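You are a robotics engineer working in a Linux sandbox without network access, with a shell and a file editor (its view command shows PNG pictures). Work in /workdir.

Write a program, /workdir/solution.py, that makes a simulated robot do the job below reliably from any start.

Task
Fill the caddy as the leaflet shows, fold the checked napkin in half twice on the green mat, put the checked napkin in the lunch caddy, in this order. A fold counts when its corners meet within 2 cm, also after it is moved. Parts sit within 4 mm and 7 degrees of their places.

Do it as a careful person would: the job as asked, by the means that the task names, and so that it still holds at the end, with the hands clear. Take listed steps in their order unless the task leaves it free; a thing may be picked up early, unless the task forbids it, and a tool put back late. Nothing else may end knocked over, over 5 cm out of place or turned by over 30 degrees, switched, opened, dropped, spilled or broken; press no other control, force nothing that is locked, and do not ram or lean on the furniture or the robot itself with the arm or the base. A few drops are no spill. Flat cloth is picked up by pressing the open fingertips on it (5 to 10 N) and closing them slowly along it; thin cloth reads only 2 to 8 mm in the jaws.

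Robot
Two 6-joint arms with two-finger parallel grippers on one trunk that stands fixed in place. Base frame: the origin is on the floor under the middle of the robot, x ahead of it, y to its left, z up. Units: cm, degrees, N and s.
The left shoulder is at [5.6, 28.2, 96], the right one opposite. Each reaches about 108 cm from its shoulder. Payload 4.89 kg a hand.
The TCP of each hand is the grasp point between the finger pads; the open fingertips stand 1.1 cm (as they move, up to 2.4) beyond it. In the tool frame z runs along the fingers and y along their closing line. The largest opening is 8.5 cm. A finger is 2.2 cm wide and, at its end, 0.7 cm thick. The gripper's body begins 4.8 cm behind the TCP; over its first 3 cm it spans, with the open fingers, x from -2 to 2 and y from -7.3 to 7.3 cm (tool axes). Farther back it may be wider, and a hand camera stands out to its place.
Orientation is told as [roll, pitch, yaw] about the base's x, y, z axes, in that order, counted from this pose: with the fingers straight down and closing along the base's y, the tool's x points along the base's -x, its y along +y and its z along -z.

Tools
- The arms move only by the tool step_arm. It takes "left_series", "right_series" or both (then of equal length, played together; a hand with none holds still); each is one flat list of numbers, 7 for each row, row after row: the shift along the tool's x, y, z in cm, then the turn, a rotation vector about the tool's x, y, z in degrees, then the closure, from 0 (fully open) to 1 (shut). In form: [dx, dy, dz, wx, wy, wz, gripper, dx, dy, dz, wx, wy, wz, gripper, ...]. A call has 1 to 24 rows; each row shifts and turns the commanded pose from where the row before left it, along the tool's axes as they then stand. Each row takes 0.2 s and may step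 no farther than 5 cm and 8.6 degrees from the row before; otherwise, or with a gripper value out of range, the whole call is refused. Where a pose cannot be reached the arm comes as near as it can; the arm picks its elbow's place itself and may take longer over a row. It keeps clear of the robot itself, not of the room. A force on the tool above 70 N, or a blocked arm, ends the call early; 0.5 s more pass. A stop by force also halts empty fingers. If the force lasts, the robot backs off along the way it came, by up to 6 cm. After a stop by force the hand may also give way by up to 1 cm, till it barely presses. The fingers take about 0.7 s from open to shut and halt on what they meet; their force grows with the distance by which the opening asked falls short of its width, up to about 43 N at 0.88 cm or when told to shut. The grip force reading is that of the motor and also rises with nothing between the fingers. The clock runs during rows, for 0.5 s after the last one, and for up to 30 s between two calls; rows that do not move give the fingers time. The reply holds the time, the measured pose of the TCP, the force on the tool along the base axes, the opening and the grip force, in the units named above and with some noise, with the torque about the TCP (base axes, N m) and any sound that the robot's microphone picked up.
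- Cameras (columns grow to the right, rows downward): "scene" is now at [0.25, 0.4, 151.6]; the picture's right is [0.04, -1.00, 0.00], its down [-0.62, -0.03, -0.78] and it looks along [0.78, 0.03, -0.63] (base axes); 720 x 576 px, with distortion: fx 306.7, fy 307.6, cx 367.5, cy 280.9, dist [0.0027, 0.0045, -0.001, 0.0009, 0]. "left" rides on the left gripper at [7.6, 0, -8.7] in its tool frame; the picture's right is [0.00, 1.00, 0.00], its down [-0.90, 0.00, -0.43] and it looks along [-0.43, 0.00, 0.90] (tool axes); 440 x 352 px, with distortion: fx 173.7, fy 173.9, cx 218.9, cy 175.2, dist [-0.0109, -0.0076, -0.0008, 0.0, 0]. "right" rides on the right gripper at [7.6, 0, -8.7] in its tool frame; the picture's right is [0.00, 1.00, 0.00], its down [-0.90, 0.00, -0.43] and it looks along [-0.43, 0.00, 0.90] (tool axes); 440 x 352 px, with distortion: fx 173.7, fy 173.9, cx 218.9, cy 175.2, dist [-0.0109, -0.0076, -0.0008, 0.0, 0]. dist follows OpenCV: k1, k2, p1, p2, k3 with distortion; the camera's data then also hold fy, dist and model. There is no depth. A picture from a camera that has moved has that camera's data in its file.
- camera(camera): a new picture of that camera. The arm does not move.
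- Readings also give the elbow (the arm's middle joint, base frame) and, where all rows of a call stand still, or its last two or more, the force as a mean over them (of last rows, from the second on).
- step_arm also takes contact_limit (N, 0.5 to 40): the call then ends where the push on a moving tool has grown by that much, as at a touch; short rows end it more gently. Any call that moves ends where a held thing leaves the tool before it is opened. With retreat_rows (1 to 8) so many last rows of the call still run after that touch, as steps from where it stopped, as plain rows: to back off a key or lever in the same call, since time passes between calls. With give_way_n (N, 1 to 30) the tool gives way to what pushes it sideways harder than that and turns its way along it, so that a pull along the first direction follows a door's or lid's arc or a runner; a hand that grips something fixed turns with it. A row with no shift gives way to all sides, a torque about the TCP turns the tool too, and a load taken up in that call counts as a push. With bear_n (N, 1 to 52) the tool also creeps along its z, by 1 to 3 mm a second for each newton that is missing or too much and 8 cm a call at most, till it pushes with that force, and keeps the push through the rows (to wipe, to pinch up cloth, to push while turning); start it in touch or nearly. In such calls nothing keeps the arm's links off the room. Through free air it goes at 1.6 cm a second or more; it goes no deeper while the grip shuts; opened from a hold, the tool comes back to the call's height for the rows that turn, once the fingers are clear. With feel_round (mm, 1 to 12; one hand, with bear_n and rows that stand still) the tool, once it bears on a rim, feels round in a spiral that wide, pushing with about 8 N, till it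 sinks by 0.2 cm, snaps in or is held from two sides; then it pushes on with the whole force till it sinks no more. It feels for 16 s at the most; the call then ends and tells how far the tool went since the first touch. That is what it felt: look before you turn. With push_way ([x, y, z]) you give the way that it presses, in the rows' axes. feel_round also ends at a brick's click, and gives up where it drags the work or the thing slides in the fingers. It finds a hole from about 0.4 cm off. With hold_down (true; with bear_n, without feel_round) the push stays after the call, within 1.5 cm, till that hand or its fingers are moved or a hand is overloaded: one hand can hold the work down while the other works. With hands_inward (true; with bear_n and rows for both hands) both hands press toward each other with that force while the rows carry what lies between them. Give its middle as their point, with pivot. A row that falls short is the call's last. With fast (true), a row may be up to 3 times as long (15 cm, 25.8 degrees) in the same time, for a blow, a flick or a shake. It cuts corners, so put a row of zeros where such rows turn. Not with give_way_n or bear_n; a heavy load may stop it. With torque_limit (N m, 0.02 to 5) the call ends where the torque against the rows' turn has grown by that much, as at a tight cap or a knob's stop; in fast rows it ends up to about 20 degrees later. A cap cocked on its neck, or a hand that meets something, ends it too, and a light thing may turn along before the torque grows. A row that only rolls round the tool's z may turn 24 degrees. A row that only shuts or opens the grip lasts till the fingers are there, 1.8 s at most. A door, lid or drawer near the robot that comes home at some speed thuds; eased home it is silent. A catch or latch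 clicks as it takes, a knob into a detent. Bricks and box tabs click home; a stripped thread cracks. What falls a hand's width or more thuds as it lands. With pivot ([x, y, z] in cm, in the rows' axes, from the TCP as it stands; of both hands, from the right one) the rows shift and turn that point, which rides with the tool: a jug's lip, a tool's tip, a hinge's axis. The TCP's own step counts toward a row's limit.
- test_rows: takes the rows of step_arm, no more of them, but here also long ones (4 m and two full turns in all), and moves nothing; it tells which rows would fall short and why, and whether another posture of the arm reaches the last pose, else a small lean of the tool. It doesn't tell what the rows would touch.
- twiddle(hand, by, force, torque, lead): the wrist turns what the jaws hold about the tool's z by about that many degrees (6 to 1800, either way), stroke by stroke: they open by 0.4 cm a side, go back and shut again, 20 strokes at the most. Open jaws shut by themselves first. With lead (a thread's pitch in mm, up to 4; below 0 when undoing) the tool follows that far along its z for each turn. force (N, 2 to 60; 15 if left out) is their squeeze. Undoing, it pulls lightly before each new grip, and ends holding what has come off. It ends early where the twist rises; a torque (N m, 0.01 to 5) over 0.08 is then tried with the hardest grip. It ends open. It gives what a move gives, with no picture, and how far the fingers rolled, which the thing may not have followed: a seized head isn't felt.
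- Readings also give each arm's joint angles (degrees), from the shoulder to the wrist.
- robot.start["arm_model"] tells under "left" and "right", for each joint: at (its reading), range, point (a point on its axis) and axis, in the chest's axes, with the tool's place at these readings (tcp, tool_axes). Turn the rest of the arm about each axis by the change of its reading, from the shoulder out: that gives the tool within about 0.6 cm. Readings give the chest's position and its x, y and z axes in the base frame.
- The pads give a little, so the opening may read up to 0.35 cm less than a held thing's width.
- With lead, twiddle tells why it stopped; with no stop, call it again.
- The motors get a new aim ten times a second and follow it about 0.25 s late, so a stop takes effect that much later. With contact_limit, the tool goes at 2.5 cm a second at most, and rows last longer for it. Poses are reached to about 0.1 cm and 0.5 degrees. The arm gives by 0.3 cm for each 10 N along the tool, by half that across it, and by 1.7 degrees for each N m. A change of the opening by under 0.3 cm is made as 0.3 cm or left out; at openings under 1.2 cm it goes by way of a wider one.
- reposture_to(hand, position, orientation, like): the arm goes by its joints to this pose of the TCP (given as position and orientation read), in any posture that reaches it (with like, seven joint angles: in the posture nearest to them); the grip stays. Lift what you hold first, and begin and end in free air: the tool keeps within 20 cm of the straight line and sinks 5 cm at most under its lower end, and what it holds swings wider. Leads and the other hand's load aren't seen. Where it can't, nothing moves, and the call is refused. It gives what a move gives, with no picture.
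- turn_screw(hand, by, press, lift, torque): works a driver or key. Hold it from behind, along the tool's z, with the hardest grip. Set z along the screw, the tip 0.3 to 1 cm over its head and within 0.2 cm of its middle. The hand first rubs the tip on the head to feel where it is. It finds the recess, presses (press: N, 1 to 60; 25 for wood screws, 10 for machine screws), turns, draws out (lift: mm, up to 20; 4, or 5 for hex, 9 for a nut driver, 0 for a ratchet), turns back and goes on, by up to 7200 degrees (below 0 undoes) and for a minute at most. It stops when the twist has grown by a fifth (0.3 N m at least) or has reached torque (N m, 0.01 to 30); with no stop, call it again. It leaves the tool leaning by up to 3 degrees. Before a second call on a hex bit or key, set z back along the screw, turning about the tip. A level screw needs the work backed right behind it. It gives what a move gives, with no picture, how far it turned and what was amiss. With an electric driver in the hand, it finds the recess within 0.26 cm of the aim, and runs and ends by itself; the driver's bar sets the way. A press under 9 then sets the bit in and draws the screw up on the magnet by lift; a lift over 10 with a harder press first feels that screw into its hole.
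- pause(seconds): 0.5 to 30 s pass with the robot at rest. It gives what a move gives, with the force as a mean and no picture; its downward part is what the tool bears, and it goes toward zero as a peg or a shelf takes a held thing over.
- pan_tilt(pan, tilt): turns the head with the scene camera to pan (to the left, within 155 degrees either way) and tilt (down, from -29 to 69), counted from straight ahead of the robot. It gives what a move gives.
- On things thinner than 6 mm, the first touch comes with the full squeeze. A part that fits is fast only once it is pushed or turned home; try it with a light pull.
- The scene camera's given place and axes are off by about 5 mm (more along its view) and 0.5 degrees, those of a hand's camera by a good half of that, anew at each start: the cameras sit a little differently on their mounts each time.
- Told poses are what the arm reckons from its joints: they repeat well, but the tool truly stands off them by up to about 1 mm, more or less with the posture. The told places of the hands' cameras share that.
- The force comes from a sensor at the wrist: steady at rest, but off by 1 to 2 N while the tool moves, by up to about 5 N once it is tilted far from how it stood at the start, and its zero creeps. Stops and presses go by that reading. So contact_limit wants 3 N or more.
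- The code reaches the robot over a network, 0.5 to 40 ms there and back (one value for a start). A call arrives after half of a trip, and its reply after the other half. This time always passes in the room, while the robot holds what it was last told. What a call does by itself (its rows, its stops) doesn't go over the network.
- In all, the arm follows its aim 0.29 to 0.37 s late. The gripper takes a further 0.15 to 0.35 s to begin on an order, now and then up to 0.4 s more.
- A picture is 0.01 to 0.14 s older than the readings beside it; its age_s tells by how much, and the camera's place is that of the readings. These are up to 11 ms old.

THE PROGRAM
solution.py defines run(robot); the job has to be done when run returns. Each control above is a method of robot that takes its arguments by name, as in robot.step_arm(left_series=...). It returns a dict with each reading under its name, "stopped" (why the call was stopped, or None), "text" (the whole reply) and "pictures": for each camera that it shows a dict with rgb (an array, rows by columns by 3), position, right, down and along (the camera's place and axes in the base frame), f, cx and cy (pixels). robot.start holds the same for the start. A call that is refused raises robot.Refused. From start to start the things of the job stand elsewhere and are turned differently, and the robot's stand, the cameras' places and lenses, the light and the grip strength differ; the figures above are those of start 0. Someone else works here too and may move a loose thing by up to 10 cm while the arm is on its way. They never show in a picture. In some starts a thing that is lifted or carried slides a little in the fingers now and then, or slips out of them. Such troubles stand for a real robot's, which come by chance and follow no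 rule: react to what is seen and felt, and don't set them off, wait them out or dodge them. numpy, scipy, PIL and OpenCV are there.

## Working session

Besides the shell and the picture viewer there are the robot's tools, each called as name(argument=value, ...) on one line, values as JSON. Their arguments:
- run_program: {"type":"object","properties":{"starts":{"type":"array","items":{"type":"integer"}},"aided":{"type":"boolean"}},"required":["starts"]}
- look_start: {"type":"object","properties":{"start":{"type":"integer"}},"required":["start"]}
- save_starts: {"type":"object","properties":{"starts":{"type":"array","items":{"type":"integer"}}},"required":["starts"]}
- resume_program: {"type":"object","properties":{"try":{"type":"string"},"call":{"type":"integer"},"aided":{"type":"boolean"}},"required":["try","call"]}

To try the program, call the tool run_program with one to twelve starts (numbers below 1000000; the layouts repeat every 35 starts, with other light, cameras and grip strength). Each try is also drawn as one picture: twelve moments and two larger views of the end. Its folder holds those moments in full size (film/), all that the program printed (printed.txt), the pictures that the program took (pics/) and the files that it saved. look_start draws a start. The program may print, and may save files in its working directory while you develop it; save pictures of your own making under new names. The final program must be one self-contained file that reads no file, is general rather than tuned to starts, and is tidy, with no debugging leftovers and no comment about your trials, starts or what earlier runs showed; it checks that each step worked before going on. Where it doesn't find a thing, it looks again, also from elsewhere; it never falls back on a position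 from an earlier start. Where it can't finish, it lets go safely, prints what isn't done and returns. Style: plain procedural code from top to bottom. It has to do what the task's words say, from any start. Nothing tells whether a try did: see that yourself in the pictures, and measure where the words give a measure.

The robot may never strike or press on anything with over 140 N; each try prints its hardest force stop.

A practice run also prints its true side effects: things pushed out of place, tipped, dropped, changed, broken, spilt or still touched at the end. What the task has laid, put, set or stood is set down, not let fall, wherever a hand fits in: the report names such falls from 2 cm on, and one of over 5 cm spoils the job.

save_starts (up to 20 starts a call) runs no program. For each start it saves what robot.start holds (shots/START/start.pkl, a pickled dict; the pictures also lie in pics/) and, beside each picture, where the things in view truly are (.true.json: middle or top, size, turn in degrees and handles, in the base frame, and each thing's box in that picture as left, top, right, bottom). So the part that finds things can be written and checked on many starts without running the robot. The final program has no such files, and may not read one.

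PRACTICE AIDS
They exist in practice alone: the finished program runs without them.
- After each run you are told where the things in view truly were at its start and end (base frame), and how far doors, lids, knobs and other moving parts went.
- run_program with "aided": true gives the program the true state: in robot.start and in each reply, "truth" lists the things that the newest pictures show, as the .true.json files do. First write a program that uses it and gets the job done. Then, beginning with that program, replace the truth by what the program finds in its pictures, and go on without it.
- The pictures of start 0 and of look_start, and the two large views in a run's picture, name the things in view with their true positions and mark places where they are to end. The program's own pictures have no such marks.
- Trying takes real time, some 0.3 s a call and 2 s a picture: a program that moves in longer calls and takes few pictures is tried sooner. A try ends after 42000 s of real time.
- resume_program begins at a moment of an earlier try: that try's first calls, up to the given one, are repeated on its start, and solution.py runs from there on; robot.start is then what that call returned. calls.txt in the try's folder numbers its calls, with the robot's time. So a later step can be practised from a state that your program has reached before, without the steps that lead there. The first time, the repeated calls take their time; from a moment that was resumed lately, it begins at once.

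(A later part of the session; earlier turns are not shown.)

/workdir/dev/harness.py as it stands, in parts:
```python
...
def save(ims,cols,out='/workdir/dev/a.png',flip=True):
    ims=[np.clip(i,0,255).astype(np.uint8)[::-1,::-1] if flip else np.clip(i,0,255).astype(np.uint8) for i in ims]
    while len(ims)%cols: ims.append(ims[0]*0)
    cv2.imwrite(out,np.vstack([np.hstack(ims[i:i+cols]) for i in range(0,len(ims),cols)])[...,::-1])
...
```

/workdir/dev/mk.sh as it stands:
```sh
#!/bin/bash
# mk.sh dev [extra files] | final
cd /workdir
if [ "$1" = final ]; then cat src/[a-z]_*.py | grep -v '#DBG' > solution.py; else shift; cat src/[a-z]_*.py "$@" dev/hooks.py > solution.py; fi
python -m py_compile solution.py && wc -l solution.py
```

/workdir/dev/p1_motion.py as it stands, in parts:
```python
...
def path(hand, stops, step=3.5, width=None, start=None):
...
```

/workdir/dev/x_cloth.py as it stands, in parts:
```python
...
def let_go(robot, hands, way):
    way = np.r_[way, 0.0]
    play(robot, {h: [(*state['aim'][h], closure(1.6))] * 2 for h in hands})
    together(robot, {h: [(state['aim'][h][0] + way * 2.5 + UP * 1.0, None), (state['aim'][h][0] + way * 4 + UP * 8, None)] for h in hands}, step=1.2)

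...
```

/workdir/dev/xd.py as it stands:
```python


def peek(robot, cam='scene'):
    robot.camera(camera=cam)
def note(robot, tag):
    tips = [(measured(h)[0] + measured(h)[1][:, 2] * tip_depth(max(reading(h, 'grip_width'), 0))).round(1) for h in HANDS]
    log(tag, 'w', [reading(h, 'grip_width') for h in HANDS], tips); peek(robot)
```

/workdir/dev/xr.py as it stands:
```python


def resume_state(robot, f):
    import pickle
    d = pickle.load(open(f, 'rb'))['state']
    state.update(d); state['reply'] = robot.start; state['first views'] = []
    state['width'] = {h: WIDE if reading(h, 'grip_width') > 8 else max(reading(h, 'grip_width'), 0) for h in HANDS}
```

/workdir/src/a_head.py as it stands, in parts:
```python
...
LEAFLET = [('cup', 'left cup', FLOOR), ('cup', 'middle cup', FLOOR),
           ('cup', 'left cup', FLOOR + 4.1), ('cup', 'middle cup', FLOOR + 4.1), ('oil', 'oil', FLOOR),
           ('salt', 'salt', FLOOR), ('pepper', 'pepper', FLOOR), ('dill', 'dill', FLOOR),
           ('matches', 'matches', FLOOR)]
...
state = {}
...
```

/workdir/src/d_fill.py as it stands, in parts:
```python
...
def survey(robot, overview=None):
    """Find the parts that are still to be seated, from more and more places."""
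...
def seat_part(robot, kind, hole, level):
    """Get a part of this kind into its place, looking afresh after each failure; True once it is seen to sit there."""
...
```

```bash
cd /workdir && cat > dev/xv.py <<'EOF'


def run(robot):
    resume_state(robot, '/workdir/runs/059_start713/c367.pkl')
    survey(robot)
    while state['seated'] < 9 and seat_part(robot, *LEAFLET[state['seated']]):
        state['seated'] += 1
    print(state['seated'])
    let_go(robot)
EOF
dev/mk.sh dev dev/xd.py dev/xr.py dev/xv.py; cat dev/xs.py; awk '$1>=335 && $1<=420' runs/059_start713/log.txt | cut -c1-200 | grep -v both | head -50
```

```text
1804 solution.py


_carry, _play0 = carry, play
_drop = {'rng': None, 'armed': 0, 'parts': None, 'done': set()}
def play(robot, ways, **o):
    if _drop['armed']:
        _drop['armed'] -= 1
        if _drop['armed'] == 0:
            way = ways['right']; k = int(_drop['rng'].uniform(0.15, 0.95) * (len(way) - 2))
            log('DROP at', in_caddy(way[k][0]))
            way = way[:max(k - 1, 0)] + [(p, A, w + 1.9) for p, A, w in way[max(k - 1, 0):k + 3]]
            _play0(robot, {'right': way + way[-1:] * 2}, **o)
            return 'dropped'
    return _play0(robot, ways, **o)
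def carry(robot, *a):
    if state['seated'] in _drop['parts'] and state['seated'] not in _drop['done']:
        _drop['done'].add(state['seated']); _drop['armed'] = 2
    try: return _carry(robot, *a)
    finally: _drop['armed'] = 0
def do_job(robot, undone):
    _drop['rng'] = np.random.default_rng(int(robot.start['pictures']['scene']['rgb'].astype(int).sum() % 100000))
    _drop['parts'] = set(_drop['rng'].permutation(9)[:4])
    move(robot, {'left': [([58, 50, 104], hand_axes())]})
    undone[:] = [] if fill_caddy(robot) else [f"seated {state['seated']}"]
336  651.6 track [ 80.6  -13.    -0.02] 0.97
340  657.2   cand matches [ 73.72 -37.85  73.98] 0.85 TAKEN
340  657.2   cand dill [81.71 -8.22 74.58] 0.50 TAKEN
340  657.2 LOOSE ((matches [ 73.72 -37.85] 1.00) (dill [81.71 -8.22] 1.00))
340  657.2 PLAN dill ([81.71 -8.22 74.58] (20 0 40))
342  660.4 there dill [-0.2  -0.01  0.  ] 0.60 0.86
344  665.5    true dill (81.50 -8.30 77.90) rel [-0.09 -0.11 -2.26] tilt 0 yaw -92.00
344  665.5 in view 1.00
344  665.5 there dill [ 0.14 -0.02  0.  ] 0.63 0.94
345  667.8 grip 3.13 18.40
345  667.8 carry dill height 5.50 bend [ 81.6  -13.    19.98]
348  671.6    true dill (88.40 -15.80 82.90) rel [-0.03 -0.1  -2.22] tilt 0 yaw -55.00
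348  671.6 held dill [ 0.04 -0.09  0.1   0.09  0.03] 0.87 steady 0.83
348  671.6 track [ 80.61 -12.96   0.03] 0.99
350  677.8 lowered dill short 0.05 (-0.10 1.10 1.30) 3.13
356  686.3 sits dill [0.1  0.11 0.  ] 0.59 (0.99 0.34)
356  686.3 PLAN matches ([ 73.72 -37.85  73.98] (20 55 55))
358  689.1 there matches [-0.05  0.03  0.  ] 0.92 0.96
360  694.4    true matches (73.50 -37.90 77.80) rel [-0.19 -0.13 -2.73] tilt 0 yaw -72.00
360  694.4 in view 1.00
360  694.4 there matches [-0.05 -0.03  0.  ] 0.84 1.00
361  695.8 grip 3.23 18.90
361  695.8 carry matches height 6.60 bend [ 81.08 -29.44  54.95]
362  697.5 DROP at [ 6.49 -9.68 13.16]
364  700.8 RETRY matches
367  706.9    true matches (89.00 -42.30 75.60) rel [ 14.28 -29.31 -26.5 ] tilt 89 yaw -100.00
367  706.9 track [ 80.62 -13.     0.12] 0.95
369  709.4    true matches (89.00 -42.30 75.60) rel [ 16.31  -9.28 -20.33] tilt 89 yaw -100.00
371  712.6    true matches (89.00 -42.30 75.60) rel [ 16.41 -47.33 -20.36] tilt 89 yaw -100.00
371  712.6   cand matches [104.17 -28.82  73.98] 0.33 
371  712.6   cand matches [107.17 -30.36  73.98] 0.21 
371  712.6   cand matches [ 88.23 -42.07  73.98] 0.19 
371  712.6   cand matches [107.31 -33.77  73.98] 0.17 
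371  712.6   suspect matches [ 86.82 -41.8   75.54] 0.82
371  712.6   suspect matches [ 92.82 -43.    75.54] 0.38
373  716.4    true matches (89.00 -42.30 75.60) rel [ -8.83 -12.51 -12.45] tilt 89 yaw -100.00
375  718.4    true matches (89.00 -42.30 75.60) rel [-16.02  -1.01 -13.34] tilt 89 yaw -100.00
377  721.1    true matches (89.00 -42.30 75.60) rel [-12.7  -25.78 -13.31] tilt 89 yaw -100.00
377  721.1 CLOSE matches [104.17 -28.82  73.98] -> [102.97 -30.26  76.93] [-0.27 -0.6   0.76] 0.38
377  721.1 LOOSE ((matches [103.98 -27.99] 0.76))
377  721.1 PLAN matches None
377  721.1 LIFT matches [102.89 -30.44  77.16] heading 66.00 z [ 0.26  0.59 -0.77] y [-0.91  0.41 -0.  ] 5.00
379  734.7 at it w (8.53 5.04) ([ 58.   50.1 102.9] [103.4 -29.2  75.5])
381  734.7    true matches (89.00 -42.30 75.60) rel [-13.87 -11.83  -1.51] tilt 89 yaw -100.00
385  739.6 RETRY matches
387  745.3    true matches (89.00 -42.30 75.60) rel [ 14.42 -29.16 -26.37] tilt 89 yaw -100.00
387  745.3 track [ 80.6  -13.01   0.09] 0.97
389  747.7    true matches (89.00 -42.30 75.60) rel [ 16.46  -9.32 -20.48] tilt 89 yaw -100.00
391  751.0    true matches (89.00 -42.30 75.60) rel [ 16.53 -47.31 -20.38] tilt 89 yaw -100.00
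391  751.0   cand matches [104.5  -28.65  73.98] 0.34 
```

resume_program(try="059_start713", call=364, aided=true)

```text
start 713: the program ran to its end; ended at 841 s after 73 calls; force stops 0; side effects: none; picture: runs/060_start713/film.png
truly, at the start (base frame, cm): salt shaker middle [67.3, 5.0, 77.3], turned -74.0 degrees; pepper shaker middle [88.3, 5.7, 77.3], turned -108.0 degrees; dill shaker middle [81.3, 11.0, 77.3], turned -87.0 degrees; match safe middle [73.5, -37.9, 77.8], turned -72.0 degrees; oil bottle middle [81.6, -32.5, 78.8], turned -96.0 degrees; enamel cup middle [71.1, 12.8, 76.5], turned -104.0 degrees; enamel cup middle [77.1, 3.7, 76.5], turned -108.0 degrees; enamel cup middle [73.1, -30.7, 76.5], turned -69.0 degrees; enamel cup middle [83.4, -39.7, 76.5], turned -84.0 degrees; checked napkin middle [92.0, 28.9, 74.0], its own corners [[77.0, 43.8, 74.2], [77.0, 14.0, 74.0], [107.0, 13.9, 74.0], [107.0, 44.0, 74.0]], 100% lying open; green mat top [102.5, -1.5, 74.0], turned -90.0 degrees; lunch caddy top [74.2, -13.0, 74.6], turned -90.0 degrees; lunch caddy middle [80.5, -13.0, 76.0], turned -90.0 degrees
truly, at the end (base frame, cm): salt shaker middle [88.5, -5.0, 77.9], turned 145.0 degrees; pepper shaker middle [88.5, -10.3, 77.9], turned -103.0 degrees; dill shaker middle [88.5, -15.6, 77.9], turned -55.0 degrees; match safe middle [88.4, -21.1, 78.4], turned -115.0 degrees; oil bottle middle [94.5, -20.5, 79.4], turned -96.0 degrees; enamel cup middle [94.5, -13.0, 81.2], turned 146.0 degrees; enamel cup middle [94.5, -13.0, 77.1], turned -129.0 degrees; enamel cup middle [94.5, -5.6, 77.1], turned -19.0 degrees; enamel cup middle [94.5, -5.6, 81.2], turned -159.0 degrees; checked napkin middle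 [92.0, 28.9, 74.0], its own corners [[77.0, 43.8, 74.2], [77.0, 14.0, 74.0], [107.0, 13.9, 74.0], [107.0, 44.0, 74.0]], 100% lying open; green mat top [102.5, -1.5, 74.0], turned -90.0 degrees; lunch caddy top [74.2, -13.0, 74.6], turned -90.0 degrees; lunch caddy middle [80.5, -13.0, 76.0], turned -90.0 degrees; loon t-shirt middle [116.3, -28.1, 76.6], its own corners (two of the hem, then the upper outer ends) [[118.6, -33.6, 74.6], [113.9, -31.0, 74.2], [119.6, -27.1, 74.1], [101.7, -28.2, 74.7]], the middle of its top edge [112.5, -24.1, 74.2], 20% lying open; lunch caddy leaflet middle [123.3, 6.6, 87.3], turned -97.0 degrees
9
```

```bash
cd /workdir && dev/mk.sh final && awk 'length>120' solution.py | wc -l; grep -nE 'log\(|note\(|peek\(|DBG|truth|open\(|pickle' solution.py; python -m pyflakes solution.py 2>/dev/null; python - <<'EOF'
import ast,re
src=open('/workdir/solution.py').read(); t=ast.parse(src)
names=[n.name for n in t.body if isinstance(n,ast.FunctionDef)]
for n in t.body:
    if isinstance(n,ast.Assign):
        for x in ast.walk(n.targets[0]):
            if isinstance(x,ast.Name): names.append(x.id)
print([n for n in names if len(re.findall(r'\b'+n+r'\b',src))<2])
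EOF
cp solution.py dev/final_061.py; cp -r src dev/src_old9; cat dev/judge.py | head -40
```

```text
1689 solution.py
0
302:    logs = np.log((pixels + 6) / (ground + 6))
590:            red = np.log(np.median(pick(pic['rgb'][..., 0], pixels), axis=1) + 6)
746:            bends = gaussian_filter1d(np.log(np.maximum(profiles, 0) + 6), 2, axis=1, order=2)[:, 5:-5]
[]
"""judge.py runs/NNN_*: judge tries from the true end state, if the folder holds it."""
import sys,os
for d in sys.argv[1:2]: print(os.listdir(d))
```

run_program(starts=[2031,2032,2033,2034,2035,2036,2037,2038,2039,2040,2041,2042], aided=false)

```text
start 2031: the program ran to its end; ended at 553 s after 291 calls; force stops 0; side effects: none; picture: runs/061_start2031/film.png
truly, at the start (base frame, cm): salt shaker middle [66.3, 2.8, 77.3], turned -80.0 degrees; pepper shaker middle [88.1, 6.2, 77.3], turned -117.0 degrees; dill shaker middle [74.7, 10.6, 77.3], turned -92.0 degrees; match safe middle [73.4, -38.5, 77.8], turned -93.0 degrees; oil bottle middle [80.8, -32.1, 78.8], turned -84.0 degrees; enamel cup middle [68.5, 12.1, 76.5], turned -95.0 degrees; enamel cup middle [75.5, 3.4, 76.5], turned -85.0 degrees; enamel cup middle [73.9, -30.6, 76.5], turned -85.0 degrees; enamel cup middle [82.0, -39.0, 76.5], turned -93.0 degrees; checked napkin middle [97.6, 24.5, 74.0], its own corners [[82.1, 38.9, 74.2], [83.2, 9.0, 74.0], [113.2, 10.1, 74.0], [112.0, 40.1, 74.0]], 100% lying open; green mat top [102.5, -1.5, 74.0], turned -90.0 degrees; lunch caddy top [74.2, -13.0, 74.6], turned -90.0 degrees
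truly, at the end (base frame, cm): salt shaker middle [88.5, -4.9, 77.9], turned -131.0 degrees; pepper shaker middle [88.5, -10.3, 77.9], turned -117.0 degrees; dill shaker middle [88.5, -15.7, 77.9], turned -92.0 degrees; match safe middle [88.4, -21.1, 78.4], turned -94.0 degrees; oil bottle middle [94.5, -20.5, 79.4], turned -84.0 degrees; enamel cup middle [94.5, -5.6, 77.1], turned -105.0 degrees; enamel cup middle [94.5, -5.6, 81.2], turned -136.0 degrees; enamel cup middle [94.5, -13.1, 77.1], turned -40.0 degrees; enamel cup middle [94.4, -13.0, 81.2], turned -158.0 degrees; checked napkin middle [73.4, -12.5, 75.2], its own corners [[66.8, -5.5, 74.6], [67.2, -6.2, 74.7], [66.6, -5.5, 74.7], [67.3, -5.2, 74.6]], 24% lying open; green mat top [102.5, -1.5, 74.0], turned -90.0 degrees; lunch caddy top [74.2, -13.0, 74.6], turned -90.0 degrees; lunch caddy middle [80.5, -13.0, 76.0], turned -90.0 degrees; nylon washer middle [94.0, 52.0, 76.9], turned 180.0 degrees; wing nut middle [94.0, 47.0, 76.9], turned -10.0 degrees; axle spacer middle [94.0, 57.0, 76.7], turned 180.0 degrees
Done.

start 2032: the program ran to its end; ended at 538 s after 280 calls; force stops 0; side effects: none; picture: runs/061_start2032/film.png
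truly, at the start (base frame, cm): salt shaker middle [71.9, 5.8, 77.3], turned -63.0 degrees; pepper shaker middle [88.8, 3.5, 77.3], turned -60.0 degrees; dill shaker middle [81.0, 9.9, 77.3], turned -91.0 degrees; match safe middle [71.5, -39.3, 77.8], turned -76.0 degrees; oil bottle middle [78.9, -33.0, 78.8], turned -93.0 degrees; enamel cup middle [67.6, 14.5, 76.5], turned -117.0 degrees; enamel cup middle [81.5, 3.1, 76.5], turned -95.0 degrees; enamel cup middle [71.8, -32.4, 76.5], turned -104.0 degrees; enamel cup middle [83.4, -39.6, 76.5], turned -91.0 degrees; checked napkin middle [92.0, 28.9, 74.0], its own corners [[77.0, 43.8, 74.2], [77.0, 14.0, 74.0], [107.0, 13.9, 74.0], [107.0, 44.0, 74.0]], 100% lying open; green mat top [102.5, -1.5, 74.0], turned -90.0 degrees; lunch caddy top [74.2, -13.0, 74.6], turned -90.0 degrees; lunch caddy middle [80.5, -13.0, 76.0], turned -90.0 degrees; wing nut middle [94.0, 47.0, 76.9], turned -10.0 degrees; nylon washer middle [94.0, 52.0, 76.9], turned 180.0 degrees; crank handle middle [99.0, 46.9, 77.5], turned 180.0 degrees
truly, at the end (base frame, cm): salt shaker middle [88.5, -4.9, 77.9], turned -63.0 degrees; pepper shaker middle [88.5, -10.2, 77.9], turned -74.0 degrees; dill shaker middle [88.4, -15.8, 77.9], turned -91.0 degrees; match safe middle [88.5, -21.1, 78.4], turned -76.0 degrees; oil bottle middle [94.5, -20.4, 79.4], turned -93.0 degrees; enamel cup middle [94.5, -5.7, 77.1], turned -116.0 degrees; enamel cup middle [94.5, -13.0, 81.2], turned -105.0 degrees; enamel cup middle [94.5, -5.6, 81.2], turned -48.0 degrees; enamel cup middle [94.5, -13.0, 77.1], turned -151.0 degrees; checked napkin middle [73.3, -12.3, 75.0], its own corners [[66.5, -6.0, 74.7], [66.8, -6.1, 74.7], [66.9, -4.9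, 74.6], [66.4, -5.6, 74.6]], 26% lying open; green mat top [102.5, -1.5, 74.0], turned -90.0 degrees; lunch caddy top [74.2, -13.0, 74.6], turned -90.0 degrees; lunch caddy middle [80.5, -13.0, 76.0], turned -90.0 degrees; nylon washer middle [94.0, 52.0, 76.9], turned 180.0 degrees; wing nut middle [94.0, 47.0, 76.9], turned -10.0 degrees; axle spacer middle [94.0, 57.0, 76.7], turned 180.0 degrees
Done.

start 2033: the program ran to its end; ended at 534 s after 279 calls; force stops 0; side effects: none; picture: runs/061_start2033/film.png
truly, at the start (base frame, cm): salt shaker middle [68.0, 1.7, 77.3], turned -99.0 degrees; pepper shaker middle [89.9, 0.8, 77.3], turned -80.0 degrees; dill shaker middle [76.9, 6.0, 77.3], turned -87.0 degrees; match safe middle [71.4, -43.2, 77.8], turned -91.0 degrees; oil bottle middle [78.2, -36.5, 78.8], turned -94.0 degrees; enamel cup middle [67.6, 9.0, 76.5], turned -90.0 degrees; enamel cup middle [81.8, -0.8, 76.5], turned -96.0 degrees; enamel cup middle [70.1, -35.7, 76.5], turned -64.0 degrees; enamel cup middle [78.3, -44.0, 76.5], turned -83.0 degrees; checked napkin middle [96.6, 20.4, 74.0], its own corners [[81.4, 35.1, 74.2], [81.8, 5.2, 74.0], [111.8, 5.7, 74.0], [111.4, 35.7, 74.0]], 100% lying open; green mat top [102.5, -6.5, 74.0], turned -90.0 degrees; lunch caddy top [74.2, -18.0, 74.6], turned -90.0 degrees; lunch caddy middle [80.5, -18.0, 76.0], turned -90.0 degrees; wing nut middle [94.0, 42.0, 76.9], turned -10.0 degrees; nylon washer middle [94.0, 47.0, 76.9], turned 180.0 degrees
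truly, at the end (base frame, cm): salt shaker middle [88.5, -9.9, 77.9], turned -97.0 degrees; pepper shaker middle [88.6, -15.3, 77.9], turned -80.0 degrees; dill shaker middle [88.5, -20.6, 77.9], turned -87.0 degrees; match safe middle [88.5, -26.1, 78.4], turned -94.0 degrees; oil bottle middle [94.5, -25.4, 79.4], turned -95.0 degrees; enamel cup middle [94.5, -18.1, 77.1], turned -40.0 degrees; enamel cup middle [94.6, -10.6, 81.2], turned -146.0 degrees; enamel cup middle [94.6, -10.7, 77.1], turned -19.0 degrees; enamel cup middle [94.6, -18.1, 81.2], turned -62.0 degrees; checked napkin middle [74.1, -17.3, 75.0], its own corners [[67.2, -10.6, 74.6], [67.6, -11.4, 74.7], [67.7, -10.5, 74.9], [67.2, -10.3, 74.6]], 25% lying open; green mat top [102.5, -6.5, 74.0], turned -90.0 degrees; lunch caddy top [74.2, -18.0, 74.6], turned -90.0 degrees; lunch caddy middle [80.5, -18.0, 76.0], turned -90.0 degrees; nylon washer middle [94.0, 47.0, 76.9], turned 180.0 degrees; wing nut middle [94.0, 42.0, 76.9], turned -10.0 degrees; axle spacer middle [94.0, 52.0, 76.7], turned 180.0 degrees
Done.

start 2034: the program ran to its end; ended at 543 s after 294 calls; force stops 0; side effects: none; picture: runs/061_start2034/film.png
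truly, at the start (base frame, cm): salt shaker middle [71.6, 4.7, 77.3], turned -63.0 degrees; pepper shaker middle [94.0, 5.6, 77.3], turned -121.0 degrees; dill shaker middle [83.7, 11.2, 77.3], turned -90.0 degrees; match safe middle [79.6, -38.7, 77.8], turned -93.0 degrees; oil bottle middle [87.8, -32.4, 78.8], turned -62.0 degrees; enamel cup middle [74.0, 15.4, 76.5], turned -94.0 degrees; enamel cup middle [81.5, 4.0, 76.5], turned -78.0 degrees; enamel cup middle [72.0, -32.6, 76.5], turned -108.0 degrees; enamel cup middle [86.0, -39.5, 76.5], turned -90.0 degrees; checked napkin middle [97.0, 28.9, 74.0], its own corners [[82.0, 43.8, 74.2], [82.0, 14.0, 74.0], [112.0, 13.9, 74.0], [112.0, 44.0, 74.0]], 100% lying open; green mat top [107.5, -1.5, 74.0], turned -90.0 degrees; lunch caddy top [79.2, -13.0, 74.6], turned -90.0 degrees; lunch caddy middle [85.5, -13.0, 76.0], turned -90.0 degrees
truly, at the end (base frame, cm): salt shaker middle [93.5, -4.9, 77.9], turned -65.0 degrees; pepper shaker middle [93.5, -10.4, 77.9], turned -122.0 degrees; dill shaker middle [93.5, -15.6, 77.9], turned -90.0 degrees; match safe middle [93.5, -21.1, 78.4], turned -93.0 degrees; oil bottle middle [99.5, -20.4, 79.4], turned -63.0 degrees; enamel cup middle [99.5, -5.7, 77.1], turned -94.0 degrees; enamel cup middle [99.5, -5.6, 81.2], turned -117.0 degrees; enamel cup middle [99.5, -13.0, 77.1], turned -109.0 degrees; enamel cup middle [99.5, -12.9, 81.2], turned -69.0 degrees; checked napkin middle [78.3, -12.3, 75.0], its own corners [[72.0, -6.0, 74.6], [72.0, -5.5, 74.6], [71.8, -5.0, 74.9], [72.2, -5.3, 74.6]], 25% lying open; green mat top [107.5, -1.5, 74.0], turned -90.0 degrees; lunch caddy top [79.2, -13.0, 74.6], turned -90.0 degrees; lunch caddy middle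 [85.5, -13.0, 76.0], turned -90.0 degrees; nylon washer middle [99.0, 52.0, 76.9], turned 180.0 degrees; wing nut middle [99.0, 47.0, 76.9], turned -10.0 degrees; axle spacer middle [99.0, 57.0, 76.7], turned 180.0 degrees
Done.

start 2035: the program ran to its end; ended at 666 s after 344 calls; force stops 0; side effects: none; picture: runs/061_start2035/film.png
truly, at the start (base frame, cm): salt shaker middle [67.3, -1.9, 77.3], turned -87.0 degrees; pepper shaker middle [87.7, 0.2, 77.3], turned -71.0 degrees; dill shaker middle [81.9, 5.5, 77.3], turned -106.0 degrees; match safe middle [69.7, -43.7, 77.8], turned -83.0 degrees; oil bottle middle [81.5, -36.4, 78.8], turned -88.0 degrees; enamel cup middle [69.8, 7.2, 76.5], turned -75.0 degrees; enamel cup middle [79.2, -1.2, 76.5], turned -94.0 degrees; enamel cup middle [71.6, -35.8, 76.5], turned -107.0 degrees; enamel cup middle [81.6, -44.9, 76.5], turned -90.0 degrees; checked napkin middle [92.0, 23.9, 74.0], its own corners [[77.0, 38.8, 74.2], [77.0, 9.0, 74.0], [107.0, 8.9, 74.0], [107.0, 39.0, 74.0]], 100% lying open; green mat top [102.5, -6.5, 74.0], turned -90.0 degrees; lunch caddy top [74.2, -18.0, 74.6], turned -90.0 degrees; lunch caddy middle [80.5, -18.0, 76.0], turned -90.0 degrees
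truly, at the end (base frame, cm): salt shaker middle [88.5, -10.0, 77.9], turned -121.0 degrees; pepper shaker middle [88.5, -15.3, 77.9], turned -45.0 degrees; dill shaker middle [88.4, -20.7, 77.9], turned -106.0 degrees; match safe middle [88.4, -26.2, 78.4], turned -82.0 degrees; oil bottle middle [94.6, -25.3, 79.4], turned 5.0 degrees; enamel cup middle [94.5, -10.6, 77.1], turned -85.0 degrees; enamel cup middle [94.5, -18.0, 81.2], turned -104.0 degrees; enamel cup middle [94.5, -10.7, 81.2], turned -142.0 degrees; enamel cup middle [94.5, -18.0, 77.1], turned -111.0 degrees; checked napkin middle [73.6, -17.3, 75.0], its own corners [[66.9, -10.6, 74.8], [67.0, -10.7, 75.0], [66.9, -10.4, 75.0], [67.0, -10.3, 74.6]], 24% lying open; green mat top [102.5, -6.5, 74.0], turned -90.0 degrees; lunch caddy top [74.2, -18.0, 74.6], turned -90.0 degrees; lunch caddy middle [80.5, -18.0, 76.0], turned -90.0 degrees; nylon washer middle [94.0, 47.0, 76.9], turned 180.0 degrees; wing nut middle [94.0, 42.0, 76.9], turned -10.0 degrees; axle spacer middle [94.0, 52.0, 76.7], turned 180.0 degrees
Done.

start 2036: the program ran to its end; ended at 544 s after 287 calls; force stops 0; side effects: none; picture: runs/061_start2036/film.png
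truly, at the start (base frame, cm): salt shaker middle [66.1, 7.3, 77.3], turned -73.0 degrees; pepper shaker middle [84.7, 7.7, 77.3], turned -87.0 degrees; dill shaker middle [79.6, 16.3, 77.3], turned -85.0 degrees; match safe middle [71.3, -33.1, 77.8], turned -74.0 degrees; oil bottle middle [81.7, -23.8, 78.8], turned -76.0 degrees; enamel cup middle [71.9, 17.3, 76.5], turned -85.0 degrees; enamel cup middle [78.2, 8.8, 76.5], turned -99.0 degrees; enamel cup middle [69.0, -26.0, 76.5], turned -104.0 degrees; enamel cup middle [83.2, -34.3, 76.5], turned -63.0 degrees; checked napkin middle [92.0, 33.9, 74.0], its own corners [[77.0, 48.8, 74.2], [77.0, 19.0, 74.0], [107.0, 18.9, 74.0], [107.0, 49.0, 74.0]], 100% lying open; green mat top [102.5, 3.5, 74.0], turned -90.0 degrees; lunch caddy top [74.2, -8.0, 74.6], turned -90.0 degrees; lunch caddy middle [80.5, -8.0, 76.0], turned -90.0 degrees
truly, at the end (base frame, cm): salt shaker middle [88.5, 0.1, 77.9], turned -131.0 degrees; pepper shaker middle [88.5, -5.3, 77.9], turned -128.0 degrees; dill shaker middle [88.4, -10.7, 77.9], turned -84.0 degrees; match safe middle [88.4, -16.1, 78.4], turned -74.0 degrees; oil bottle middle [94.5, -15.4, 79.4], turned -112.0 degrees; enamel cup middle [94.5, -0.6, 77.1], turned -85.0 degrees; enamel cup middle [94.5, -8.1, 81.2], turned -89.0 degrees; enamel cup middle [94.5, -0.6, 81.2], turned -74.0 degrees; enamel cup middle [94.5, -8.0, 77.1], turned -68.0 degrees; checked napkin middle [73.7, -7.2, 74.9], its own corners [[66.9, -0.9, 74.7], [66.8, -0.9, 75.1], [67.0, -0.3, 75.0], [66.7, -0.6, 74.6]], 25% lying open; green mat top [102.5, 3.5, 74.0], turned -90.0 degrees; lunch caddy top [74.2, -8.0, 74.6], turned -90.0 degrees; lunch caddy middle [80.5, -8.0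, 76.0], turned -90.0 degrees; nylon washer middle [94.0, 57.0, 76.9], turned 180.0 degrees; wing nut middle [94.0, 52.0, 76.9], turned -10.0 degrees; axle spacer middle [94.0, 62.0, 76.7], turned 180.0 degrees
Done.

start 2037: the program ran to its end; ended at 541 s after 293 calls; force stops 0; side effects: none; picture: runs/061_start2037/film.png
truly, at the start (base frame, cm): salt shaker middle [67.6, -0.7, 77.3], turned -81.0 degrees; pepper shaker middle [87.8, -1.2, 77.3], turned -92.0 degrees; dill shaker middle [76.9, 6.0, 77.3], turned -113.0 degrees; match safe middle [72.5, -45.0, 77.8], turned -65.0 degrees; oil bottle middle [77.4, -33.9, 78.8], turned -91.0 degrees; enamel cup middle [68.7, 7.6, 76.5], turned -97.0 degrees; enamel cup middle [80.2, -0.7, 76.5], turned -90.0 degrees; enamel cup middle [67.4, -37.4, 76.5], turned -97.0 degrees; enamel cup middle [82.3, -42.5, 76.5], turned -88.0 degrees; checked napkin middle [92.0, 24.0, 74.0], its own corners [[77.0, 38.9, 74.2], [77.0, 9.0, 74.0], [107.0, 9.0, 74.0], [107.0, 39.0, 74.0]], 100% lying open; green mat top [102.5, -6.5, 74.0], turned -90.0 degrees; lunch caddy top [74.2, -18.0, 74.6], turned -90.0 degrees; lunch caddy middle [80.5, -18.0, 76.0], turned -90.0 degrees
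truly, at the end (base frame, cm): salt shaker middle [88.5, -9.9, 77.9], turned -81.0 degrees; pepper shaker middle [88.4, -15.2, 77.9], turned -111.0 degrees; dill shaker middle [88.4, -20.6, 77.9], turned -113.0 degrees; match safe middle [88.5, -26.1, 78.4], turned -64.0 degrees; oil bottle middle [94.6, -25.3, 79.4], turned -126.0 degrees; enamel cup middle [94.6, -10.6, 81.2], turned -97.0 degrees; enamel cup middle [94.5, -18.0, 81.2], turned -104.0 degrees; enamel cup middle [94.6, -10.5, 77.1], turned -96.0 degrees; enamel cup middle [94.6, -18.1, 77.1], turned -57.0 degrees; checked napkin middle [73.4, -17.5, 75.0], its own corners [[66.4, -10.7, 74.6], [67.3, -11.0, 74.8], [67.3, -10.4, 74.9], [66.5, -10.4, 74.6]], 26% lying open; green mat top [102.5, -6.5, 74.0], turned -90.0 degrees; lunch caddy top [74.2, -18.0, 74.6], turned -90.0 degrees; lunch caddy middle [80.5, -18.0, 76.0], turned -90.0 degrees; nylon washer middle [94.0, 47.0, 76.9], turned 180.0 degrees; wing nut middle [94.0, 42.0, 76.9], turned -10.0 degrees; axle spacer middle [94.0, 52.0, 76.7], turned -180.0 degrees
Done.

start 2038: the program ran to its end; ended at 547 s after 281 calls; force stops 0; side effects: none; picture: runs/061_start2038/film.png
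truly, at the start (base frame, cm): salt shaker middle [73.8, -1.0, 77.3], turned -125.0 degrees; pepper shaker middle [92.8, -0.2, 77.3], turned -104.0 degrees; dill shaker middle [86.4, 5.7, 77.3], turned -121.0 degrees; match safe middle [77.9, -44.0, 77.8], turned -107.0 degrees; oil bottle middle [83.0, -34.0, 78.8], turned -108.0 degrees; enamel cup middle [73.3, 8.7, 76.5], turned -94.0 degrees; enamel cup middle [85.8, -1.7, 76.5], turned -85.0 degrees; enamel cup middle [75.5, -35.1, 76.5], turned -106.0 degrees; enamel cup middle [85.2, -41.0, 76.5], turned -94.0 degrees; checked napkin middle [97.0, 23.9, 74.0], its own corners [[82.0, 38.8, 74.2], [82.0, 9.0, 74.0], [112.0, 8.9, 74.0], [112.0, 39.0, 74.0]], 100% lying open; green mat top [107.5, -6.5, 74.0], turned -90.0 degrees; lunch caddy top [79.2, -18.0, 74.6], turned -90.0 degrees; lunch caddy middle [85.5, -18.0, 76.0], turned -90.0 degrees
truly, at the end (base frame, cm): salt shaker middle [93.5, -9.9, 77.9], turned -124.0 degrees; pepper shaker middle [93.4, -15.3, 77.9], turned -94.0 degrees; dill shaker middle [93.4, -20.6, 77.9], turned -120.0 degrees; match safe middle [93.4, -26.1, 78.4], turned -107.0 degrees; oil bottle middle [99.4, -25.4, 79.4], turned -138.0 degrees; enamel cup middle [99.6, -10.7, 77.1], turned -84.0 degrees; enamel cup middle [99.5, -10.7, 81.2], turned -135.0 degrees; enamel cup middle [99.4, -18.1, 77.1], turned -151.0 degrees; enamel cup middle [99.5, -18.1, 81.2], turned -109.0 degrees; checked napkin middle [78.7, -17.0, 75.0], its own corners [[71.8, -10.4, 74.8], [72.2, -10.8, 75.3], [72.4, -10.1, 75.1], [72.0, -10.2, 74.6]], 25% lying open; green mat top [107.5, -6.5, 74.0], turned -90.0 degrees; lunch caddy top [79.2, -18.0, 74.6], turned -90.0 degrees; lunch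 caddy middle [85.5, -18.0, 76.0], turned -90.0 degrees; nylon washer middle [99.0, 47.0, 76.9], turned 180.0 degrees; wing nut middle [99.0, 42.0, 76.9], turned -10.0 degrees; axle spacer middle [99.0, 52.0, 76.7], turned 180.0 degrees
Done.

start 2039: the program ran to its end; ended at 588 s after 316 calls; force stops 0; side effects: none; picture: runs/061_start2039/film.png
truly, at the start (base frame, cm): salt shaker middle [68.5, 3.4, 77.3], turned -109.0 degrees; pepper shaker middle [89.0, 2.4, 77.3], turned -67.0 degrees; dill shaker middle [80.1, 9.2, 77.3], turned -99.0 degrees; match safe middle [69.3, -39.3, 77.8], turned -79.0 degrees; oil bottle middle [82.4, -29.5, 78.8], turned -81.0 degrees; enamel cup middle [71.6, 15.1, 76.5], turned -111.0 degrees; enamel cup middle [78.4, 3.0, 76.5], turned -92.0 degrees; enamel cup middle [71.9, -31.4, 76.5], turned -55.0 degrees; enamel cup middle [84.5, -37.5, 76.5], turned -88.0 degrees; checked napkin middle [92.0, 28.9, 74.0], its own corners [[77.0, 43.8, 74.2], [77.0, 14.0, 74.0], [107.0, 13.9, 74.0], [107.0, 44.0, 74.0]], 100% lying open; green mat top [102.5, -1.5, 74.0], turned -90.0 degrees; lunch caddy top [74.2, -13.0, 74.6], turned -90.0 degrees; lunch caddy middle [80.5, -13.0, 76.0], turned -90.0 degrees; wing nut middle [94.0, 47.0, 76.9], turned -10.0 degrees
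truly, at the end (base frame, cm): salt shaker middle [88.6, -4.9, 77.9], turned -109.0 degrees; pepper shaker middle [88.6, -10.3, 77.9], turned -128.0 degrees; dill shaker middle [88.5, -15.6, 77.9], turned -99.0 degrees; match safe middle [88.5, -21.1, 78.4], turned -79.0 degrees; oil bottle middle [94.5, -20.5, 79.4], turned -97.0 degrees; enamel cup middle [94.5, -5.7, 77.1], turned -112.0 degrees; enamel cup middle [94.5, -13.0, 81.2], turned -100.0 degrees; enamel cup middle [94.5, -13.0, 77.1], turned -80.0 degrees; enamel cup middle [94.6, -5.6, 81.2], turned -123.0 degrees; checked napkin middle [73.4, -12.3, 75.1], its own corners [[67.1, -6.2, 74.9], [66.5, -5.8, 74.9], [66.9, -5.0, 75.7], [67.0, -5.5, 74.6]], 24% lying open; green mat top [102.5, -1.5, 74.0], turned -90.0 degrees; lunch caddy top [74.2, -13.0, 74.6], turned -90.0 degrees; lunch caddy middle [80.5, -13.0, 76.0], turned -90.0 degrees; nylon washer middle [94.0, 52.0, 76.9], turned 180.0 degrees; wing nut middle [94.0, 47.0, 76.9], turned -10.0 degrees; axle spacer middle [94.0, 57.0, 76.7], turned 180.0 degrees
Done.

start 2040: the program ran to its end; ended at 536 s after 291 calls; force stops 0; side effects: none; picture: runs/061_start2040/film.png
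truly, at the start (base frame, cm): salt shaker middle [74.6, -3.3, 77.3], turned -85.0 degrees; pepper shaker middle [95.2, -2.3, 77.3], turned -64.0 degrees; dill shaker middle [86.7, 5.3, 77.3], turned -70.0 degrees; match safe middle [74.0, -43.5, 77.8], turned -85.0 degrees; oil bottle middle [83.3, -35.4, 78.8], turned -104.0 degrees; enamel cup middle [73.3, 6.7, 76.5], turned -83.0 degrees; enamel cup middle [83.0, -1.7, 76.5], turned -91.0 degrees; enamel cup middle [75.3, -34.5, 76.5], turned -98.0 degrees; enamel cup middle [87.2, -44.1, 76.5], turned -107.0 degrees; checked napkin middle [97.0, 23.9, 74.0], its own corners [[82.0, 38.8, 74.2], [82.0, 9.0, 74.0], [112.0, 8.9, 74.0], [112.0, 39.0, 74.0]], 100% lying open; green mat top [107.5, -6.5, 74.0], turned -90.0 degrees; lunch caddy top [79.2, -18.0, 74.6], turned -90.0 degrees; lunch caddy middle [85.5, -18.0, 76.0], turned -90.0 degrees
truly, at the end (base frame, cm): salt shaker middle [93.5, -10.0, 77.9], turned -160.0 degrees; pepper shaker middle [93.4, -15.3, 77.9], turned -58.0 degrees; dill shaker middle [93.4, -20.7, 77.9], turned -70.0 degrees; match safe middle [93.5, -26.1, 78.4], turned -86.0 degrees; oil bottle middle [99.4, -25.4, 79.4], turned -105.0 degrees; enamel cup middle [99.5, -10.6, 77.1], turned -88.0 degrees; enamel cup middle [99.5, -18.0, 81.2], turned -106.0 degrees; enamel cup middle [99.5, -10.6, 81.2], turned -27.0 degrees; enamel cup middle [99.5, -18.1, 77.1], turned -142.0 degrees; checked napkin middle [78.5, -17.4, 75.0], its own corners [[72.0, -10.6, 74.7], [71.6, -10.9, 75.1], [71.5, -10.6, 75.1], [71.7, -10.4, 74.6]], 25% lying open; green mat top [107.5, -6.5, 74.0], turned -90.0 degrees; lunch caddy top [79.2, -18.0, 74.6], turned -90.0 degrees; lunch caddy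 middle [85.5, -18.0, 76.0], turned -90.0 degrees; nylon washer middle [99.0, 47.0, 76.9], turned 180.0 degrees; wing nut middle [99.0, 42.0, 76.9], turned -10.0 degrees; axle spacer middle [99.0, 52.0, 76.7], turned 180.0 degrees
Done.

start 2041: the program ran to its end; ended at 597 s after 313 calls; force stops 0; side effects: none; picture: runs/061_start2041/film.png
truly, at the start (base frame, cm): salt shaker middle [65.8, -4.5, 77.3], turned -69.0 degrees; pepper shaker middle [87.1, -5.3, 77.3], turned -85.0 degrees; dill shaker middle [79.4, 1.3, 77.3], turned -102.0 degrees; match safe middle [72.4, -49.6, 77.8], turned -93.0 degrees; oil bottle middle [78.0, -39.2, 78.8], turned -87.0 degrees; enamel cup middle [70.3, 4.8, 76.5], turned -118.0 degrees; enamel cup middle [77.6, -6.6, 76.5], turned -80.0 degrees; enamel cup middle [67.7, -42.7, 76.5], turned -69.0 degrees; enamel cup middle [78.9, -47.2, 76.5], turned -85.0 degrees; checked napkin middle [92.0, 18.9, 74.0], its own corners [[77.0, 33.8, 74.2], [77.0, 4.0, 74.0], [107.0, 3.9, 74.0], [107.0, 34.0, 74.0]], 100% lying open; green mat top [102.5, -11.5, 74.0], turned -90.0 degrees; lunch caddy top [74.2, -23.0, 74.6], turned -90.0 degrees; lunch caddy middle [80.5, -23.0, 76.0], turned -90.0 degrees
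truly, at the end (base frame, cm): salt shaker middle [88.5, -14.9, 77.9], turned -69.0 degrees; pepper shaker middle [88.4, -20.4, 77.9], turned -85.0 degrees; dill shaker middle [88.5, -25.6, 77.9], turned -101.0 degrees; match safe middle [88.4, -31.1, 78.4], turned -94.0 degrees; oil bottle middle [94.5, -30.4, 79.4], turned -112.0 degrees; enamel cup middle [94.6, -15.6, 77.1], turned -118.0 degrees; enamel cup middle [94.5, -15.6, 81.2], turned -130.0 degrees; enamel cup middle [94.4, -23.0, 77.1], turned -69.0 degrees; enamel cup middle [94.5, -23.0, 81.2], turned -143.0 degrees; checked napkin middle [73.5, -22.0, 74.9], its own corners [[66.6, -15.3, 74.6], [66.9, -15.6, 74.8], [67.2, -14.8, 75.3], [66.7, -15.1, 74.6]], 25% lying open; green mat top [102.5, -11.5, 74.0], turned -90.0 degrees; lunch caddy top [74.2, -23.0, 74.6], turned -90.0 degrees; lunch caddy middle [80.5, -23.0, 76.0], turned -90.0 degrees; nylon washer middle [94.0, 42.0, 76.9], turned 180.0 degrees; wing nut middle [94.0, 37.0, 76.9], turned -10.0 degrees; axle spacer middle [94.0, 47.0, 76.7], turned 180.0 degrees
Done.

start 2042: the program ran to its end; ended at 557 s after 295 calls; force stops 0; side effects: none; picture: runs/061_start2042/film.png
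truly, at the start (base frame, cm): salt shaker middle [73.1, -4.8, 77.3], turned -69.0 degrees; pepper shaker middle [89.5, -5.7, 77.3], turned -111.0 degrees; dill shaker middle [79.4, -0.6, 77.3], turned -105.0 degrees; match safe middle [67.5, -49.8, 77.8], turned -84.0 degrees; oil bottle middle [84.2, -41.3, 78.8], turned -126.0 degrees; enamel cup middle [68.6, 3.9, 76.5], turned -83.0 degrees; enamel cup middle [81.0, -7.1, 76.5], turned -88.0 degrees; enamel cup middle [69.7, -40.9, 76.5], turned -72.0 degrees; enamel cup middle [81.5, -48.9, 76.5], turned -83.0 degrees; checked napkin middle [92.0, 18.9, 74.0], its own corners [[77.0, 33.8, 74.2], [77.0, 4.0, 74.0], [107.0, 3.9, 74.0], [107.0, 34.0, 74.0]], 100% lying open; green mat top [102.5, -11.5, 74.0], turned -90.0 degrees; lunch caddy top [74.2, -23.0, 74.6], turned -90.0 degrees; lunch caddy middle [80.5, -23.0, 76.0], turned -90.0 degrees
truly, at the end (base frame, cm): salt shaker middle [88.5, -14.9, 77.9], turned -70.0 degrees; pepper shaker middle [88.4, -20.3, 77.9], turned -111.0 degrees; dill shaker middle [88.5, -25.8, 77.9], turned -105.0 degrees; match safe middle [88.4, -31.1, 78.4], turned -81.0 degrees; oil bottle middle [94.6, -30.4, 79.4], turned -90.0 degrees; enamel cup middle [94.5, -15.7, 77.1], turned -83.0 degrees; enamel cup middle [94.5, -23.1, 81.2], turned -132.0 degrees; enamel cup middle [94.5, -15.6, 81.2], turned -92.0 degrees; enamel cup middle [94.6, -23.0, 77.1], turned -89.0 degrees; checked napkin middle [74.1, -22.6, 75.0], its own corners [[67.3, -15.6, 74.6], [67.5, -15.8, 74.8], [67.7, -15.3, 74.8], [67.4, -15.4, 74.6]], 26% lying open; green mat top [102.5, -11.5, 74.0], turned -90.0 degrees; lunch caddy top [74.2, -23.0, 74.6], turned -90.0 degrees; lunch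 caddy middle [80.5, -23.0, 76.0], turned -90.0 degrees; nylon washer middle [94.0, 42.0, 76.9], turned 180.0 degrees; wing nut middle [94.0, 37.0, 76.9], turned -10.0 degrees; axle spacer middle [94.0, 47.0, 76.7], turned 180.0 degrees
Done.
```

```bash
cd /workdir && cmp solution.py dev/final_061.py && echo same; ls runs/061_start2035 runs/061_start2035/film; for r in runs/061_start20*; do echo "$r pauses: $(grep -c pause $r/calls.txt) at $(grep pause $r/calls.txt | awk '{printf "%s(%ss) ",$1,$2}') | $(cat $r/printed.txt | tr '\n' ' ')"; done; cat dev/sheet2.py
```

```text
same
runs/061_start2035:
calls.txt
film
film.png
pics
printed.txt
solution.py

runs/061_start2035/film:
00_0s.png
01_25s.png
02_57s.png
03_90s.png
04_122s.png
05_159s.png
06_215s.png
07_284s.png
08_354s.png
09_441s.png
10_546s.png
11_666s.png
runs/061_start2031 pauses: 0 at  | Done. 
runs/061_start2032 pauses: 0 at  | Done. 
runs/061_start2033 pauses: 0 at  | Done. 
runs/061_start2034 pauses: 0 at  | Done. 
runs/061_start2035 pauses: 3 at 96(178.6s) 111(206.8s) 135(265.7s)  | Done. 
runs/061_start2036 pauses: 0 at  | Done. 
runs/061_start2037 pauses: 1 at 55(100.2s)  | Done. 
runs/061_start2038 pauses: 0 at  | Done. 
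runs/061_start2039 pauses: 1 at 80(144.3s)  | Done. 
runs/061_start2040 pauses: 0 at  | Done. 
runs/061_start2041 pauses: 1 at 57(107.5s)  | Done. 
runs/061_start2042 pauses: 1 at 90(165.4s)  | Done. 
import sys
from PIL import Image, ImageDraw
d=sys.argv[1]; out=sys.argv[2]; names=sys.argv[3:]
W,H=440,352; n=len(names); c=4; r=(n+c-1)//c
im=Image.new('RGB',(W*c,H*r))
for i,k in enumerate(names):
    p=Image.open(f'{d}/pics/{k}_right.png').convert('RGB')
    ImageDraw.Draw(p).text((4,4),k,fill=(255,255,0))
    im.paste(p,((i%c)*W,(i//c)*H))
im.save(out)
```

View /workdir/runs/061_start2035/film.png

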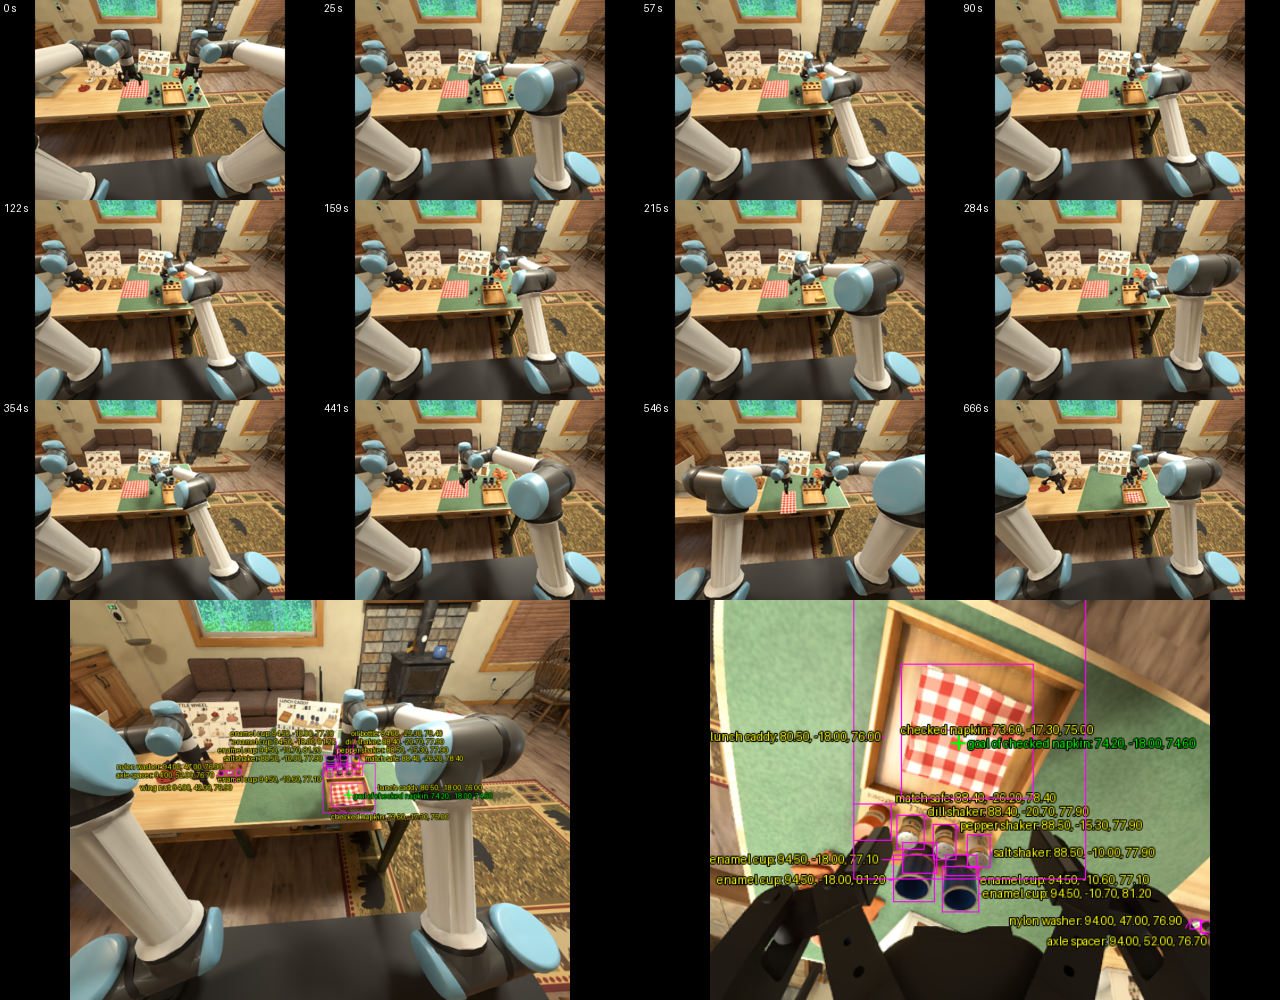

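```bash
cd /workdir && for x in 2035:88:100 2037:48:60 2039:73:84 2041:50:61 2042:83:94; do IFS=: read s a b <<< $x; echo "== $s"; awk -v a=$a -v b=$b '$1>=a && $1<=b' runs/061_start$s/calls.txt | cut -c1-90 | tr '\n' ';'; echo; done; ls runs/061_start2035/pics | grep png | head -70 | tr '\n' ' '
```

```text
== 2035
88 164.4 s step_arm;89 164.4 s camera;90 167.0 s step_arm;91 167.1 s camera;92 172.3 s step_arm;93 172.3 s camera;94 174.6 s step_arm;95 176.0 s step_arm;96 178.6 s pause;97 179.4 s step_arm;98 181.7 s step_arm;99 181.8 s camera;100 184.2 s step_arm;
== 2037
48 86.0 s camera;49 88.9 s step_arm;50 88.9 s camera;51 92.3 s step_arm;52 92.3 s camera;53 97.5 s step_arm;54 97.6 s camera;55 100.2 s pause;56 101.6 s step_arm;57 104.2 s step_arm;58 104.2 s camera;59 106.5 s step_arm;60 106.6 s camera;
== 2039
73 131.2 s camera;74 133.5 s step_arm;75 133.5 s camera;76 138.7 s step_arm;77 138.7 s camera;78 140.4 s step_arm;79 141.8 s step_arm;80 144.3 s pause;81 145.4 s step_arm;82 148.8 s step_arm;83 148.8 s camera;84 151.2 s step_arm;
== 2041
50 93.7 s step_arm;51 93.7 s camera;52 98.8 s step_arm;53 98.9 s camera;54 101.1 s step_arm;55 103.6 s step_arm;56 105.0 s step_arm;57 107.5 s pause;58 109.8 s step_arm;59 109.8 s camera;60 112.2 s step_arm;61 112.2 s camera;
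== 2042
83 151.4 s camera;84 153.9 s step_arm;85 153.9 s camera;86 159.1 s step_arm;87 159.1 s camera;88 161.4 s step_arm;89 162.9 s step_arm;90 165.4 s pause;91 166.3 s step_arm;92 168.7 s step_arm;93 168.8 s camera;94 171.2 s step_arm;
000_left.png 000_right.png 000_scene.png 004_right.png 006_right.png 008_right.png 011_right.png 013_right.png 016_right.png 018_right.png 021_right.png 024_right.png 026_right.png 028_right.png 031_right.png 034_right.png 039_right.png 046_right.png 049_right.png 051_right.png 054_right.png 059_right.png 067_right.png 070_right.png 072_right.png 075_right.png 080_right.png 087_right.png 089_right.png 091_right.png 094_right.png 099_right.png 107_right.png 109_right.png 111_right.png 114_right.png 121_right.png 123_right.png 125_right.png 128_right.png 130_right.png 138_right.png 140_right.png 143_right.png 145_right.png 147_right.png 149_right.png 165_right.png 167_right.png 169_right.png 171_right.png 174_right.png 178_right.png 185_right.png 187_right.png 189_right.png 191_right.png 196_right.png 201_right.png 208_right.png 210_right.png 212_right.png 214_right.png 219_right.png 225_right.png 228_right.png 230_right.png 232_right.png 236_right.png 244_right.png 
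```

```bash
cd /workdir && python - <<'EOF'
import glob,os
from PIL import Image, ImageDraw
W,H=440,352
rows=[]
for s,p in ((2035,96),(2037,55),(2039,80),(2041,57),(2042,90)):
    d=f'runs/061_start{s}'
    calls=[l.split() for l in open(d+'/calls.txt') if l.split() and l.split()[0].isdigit()]
    cams=[int(c[0]) for c in calls if c[3].startswith('camera')]
    pics=sorted(f for f in glob.glob(d+'/pics/*.png') if not os.path.basename(f).startswith('000'))
    assert len(cams)==len(pics),(len(cams),len(pics))
    k=sum(c<p for c in cams)
    rows.append([(s,cams[i],pics[i]) for i in (k-3,k-1,k)])
im=Image.new('RGB',(W*3,H*5))
for r,row in enumerate(rows):
    for c,(s,n,f) in enumerate(row):
        p=Image.open(f).convert('RGB'); ImageDraw.Draw(p).text((4,4),f'{s} call {n}',fill=(255,255,0)); im.paste(p,(c*W,r*H))
im.save('dev/retries061.png')
EOF
```

```text
(no output)
```

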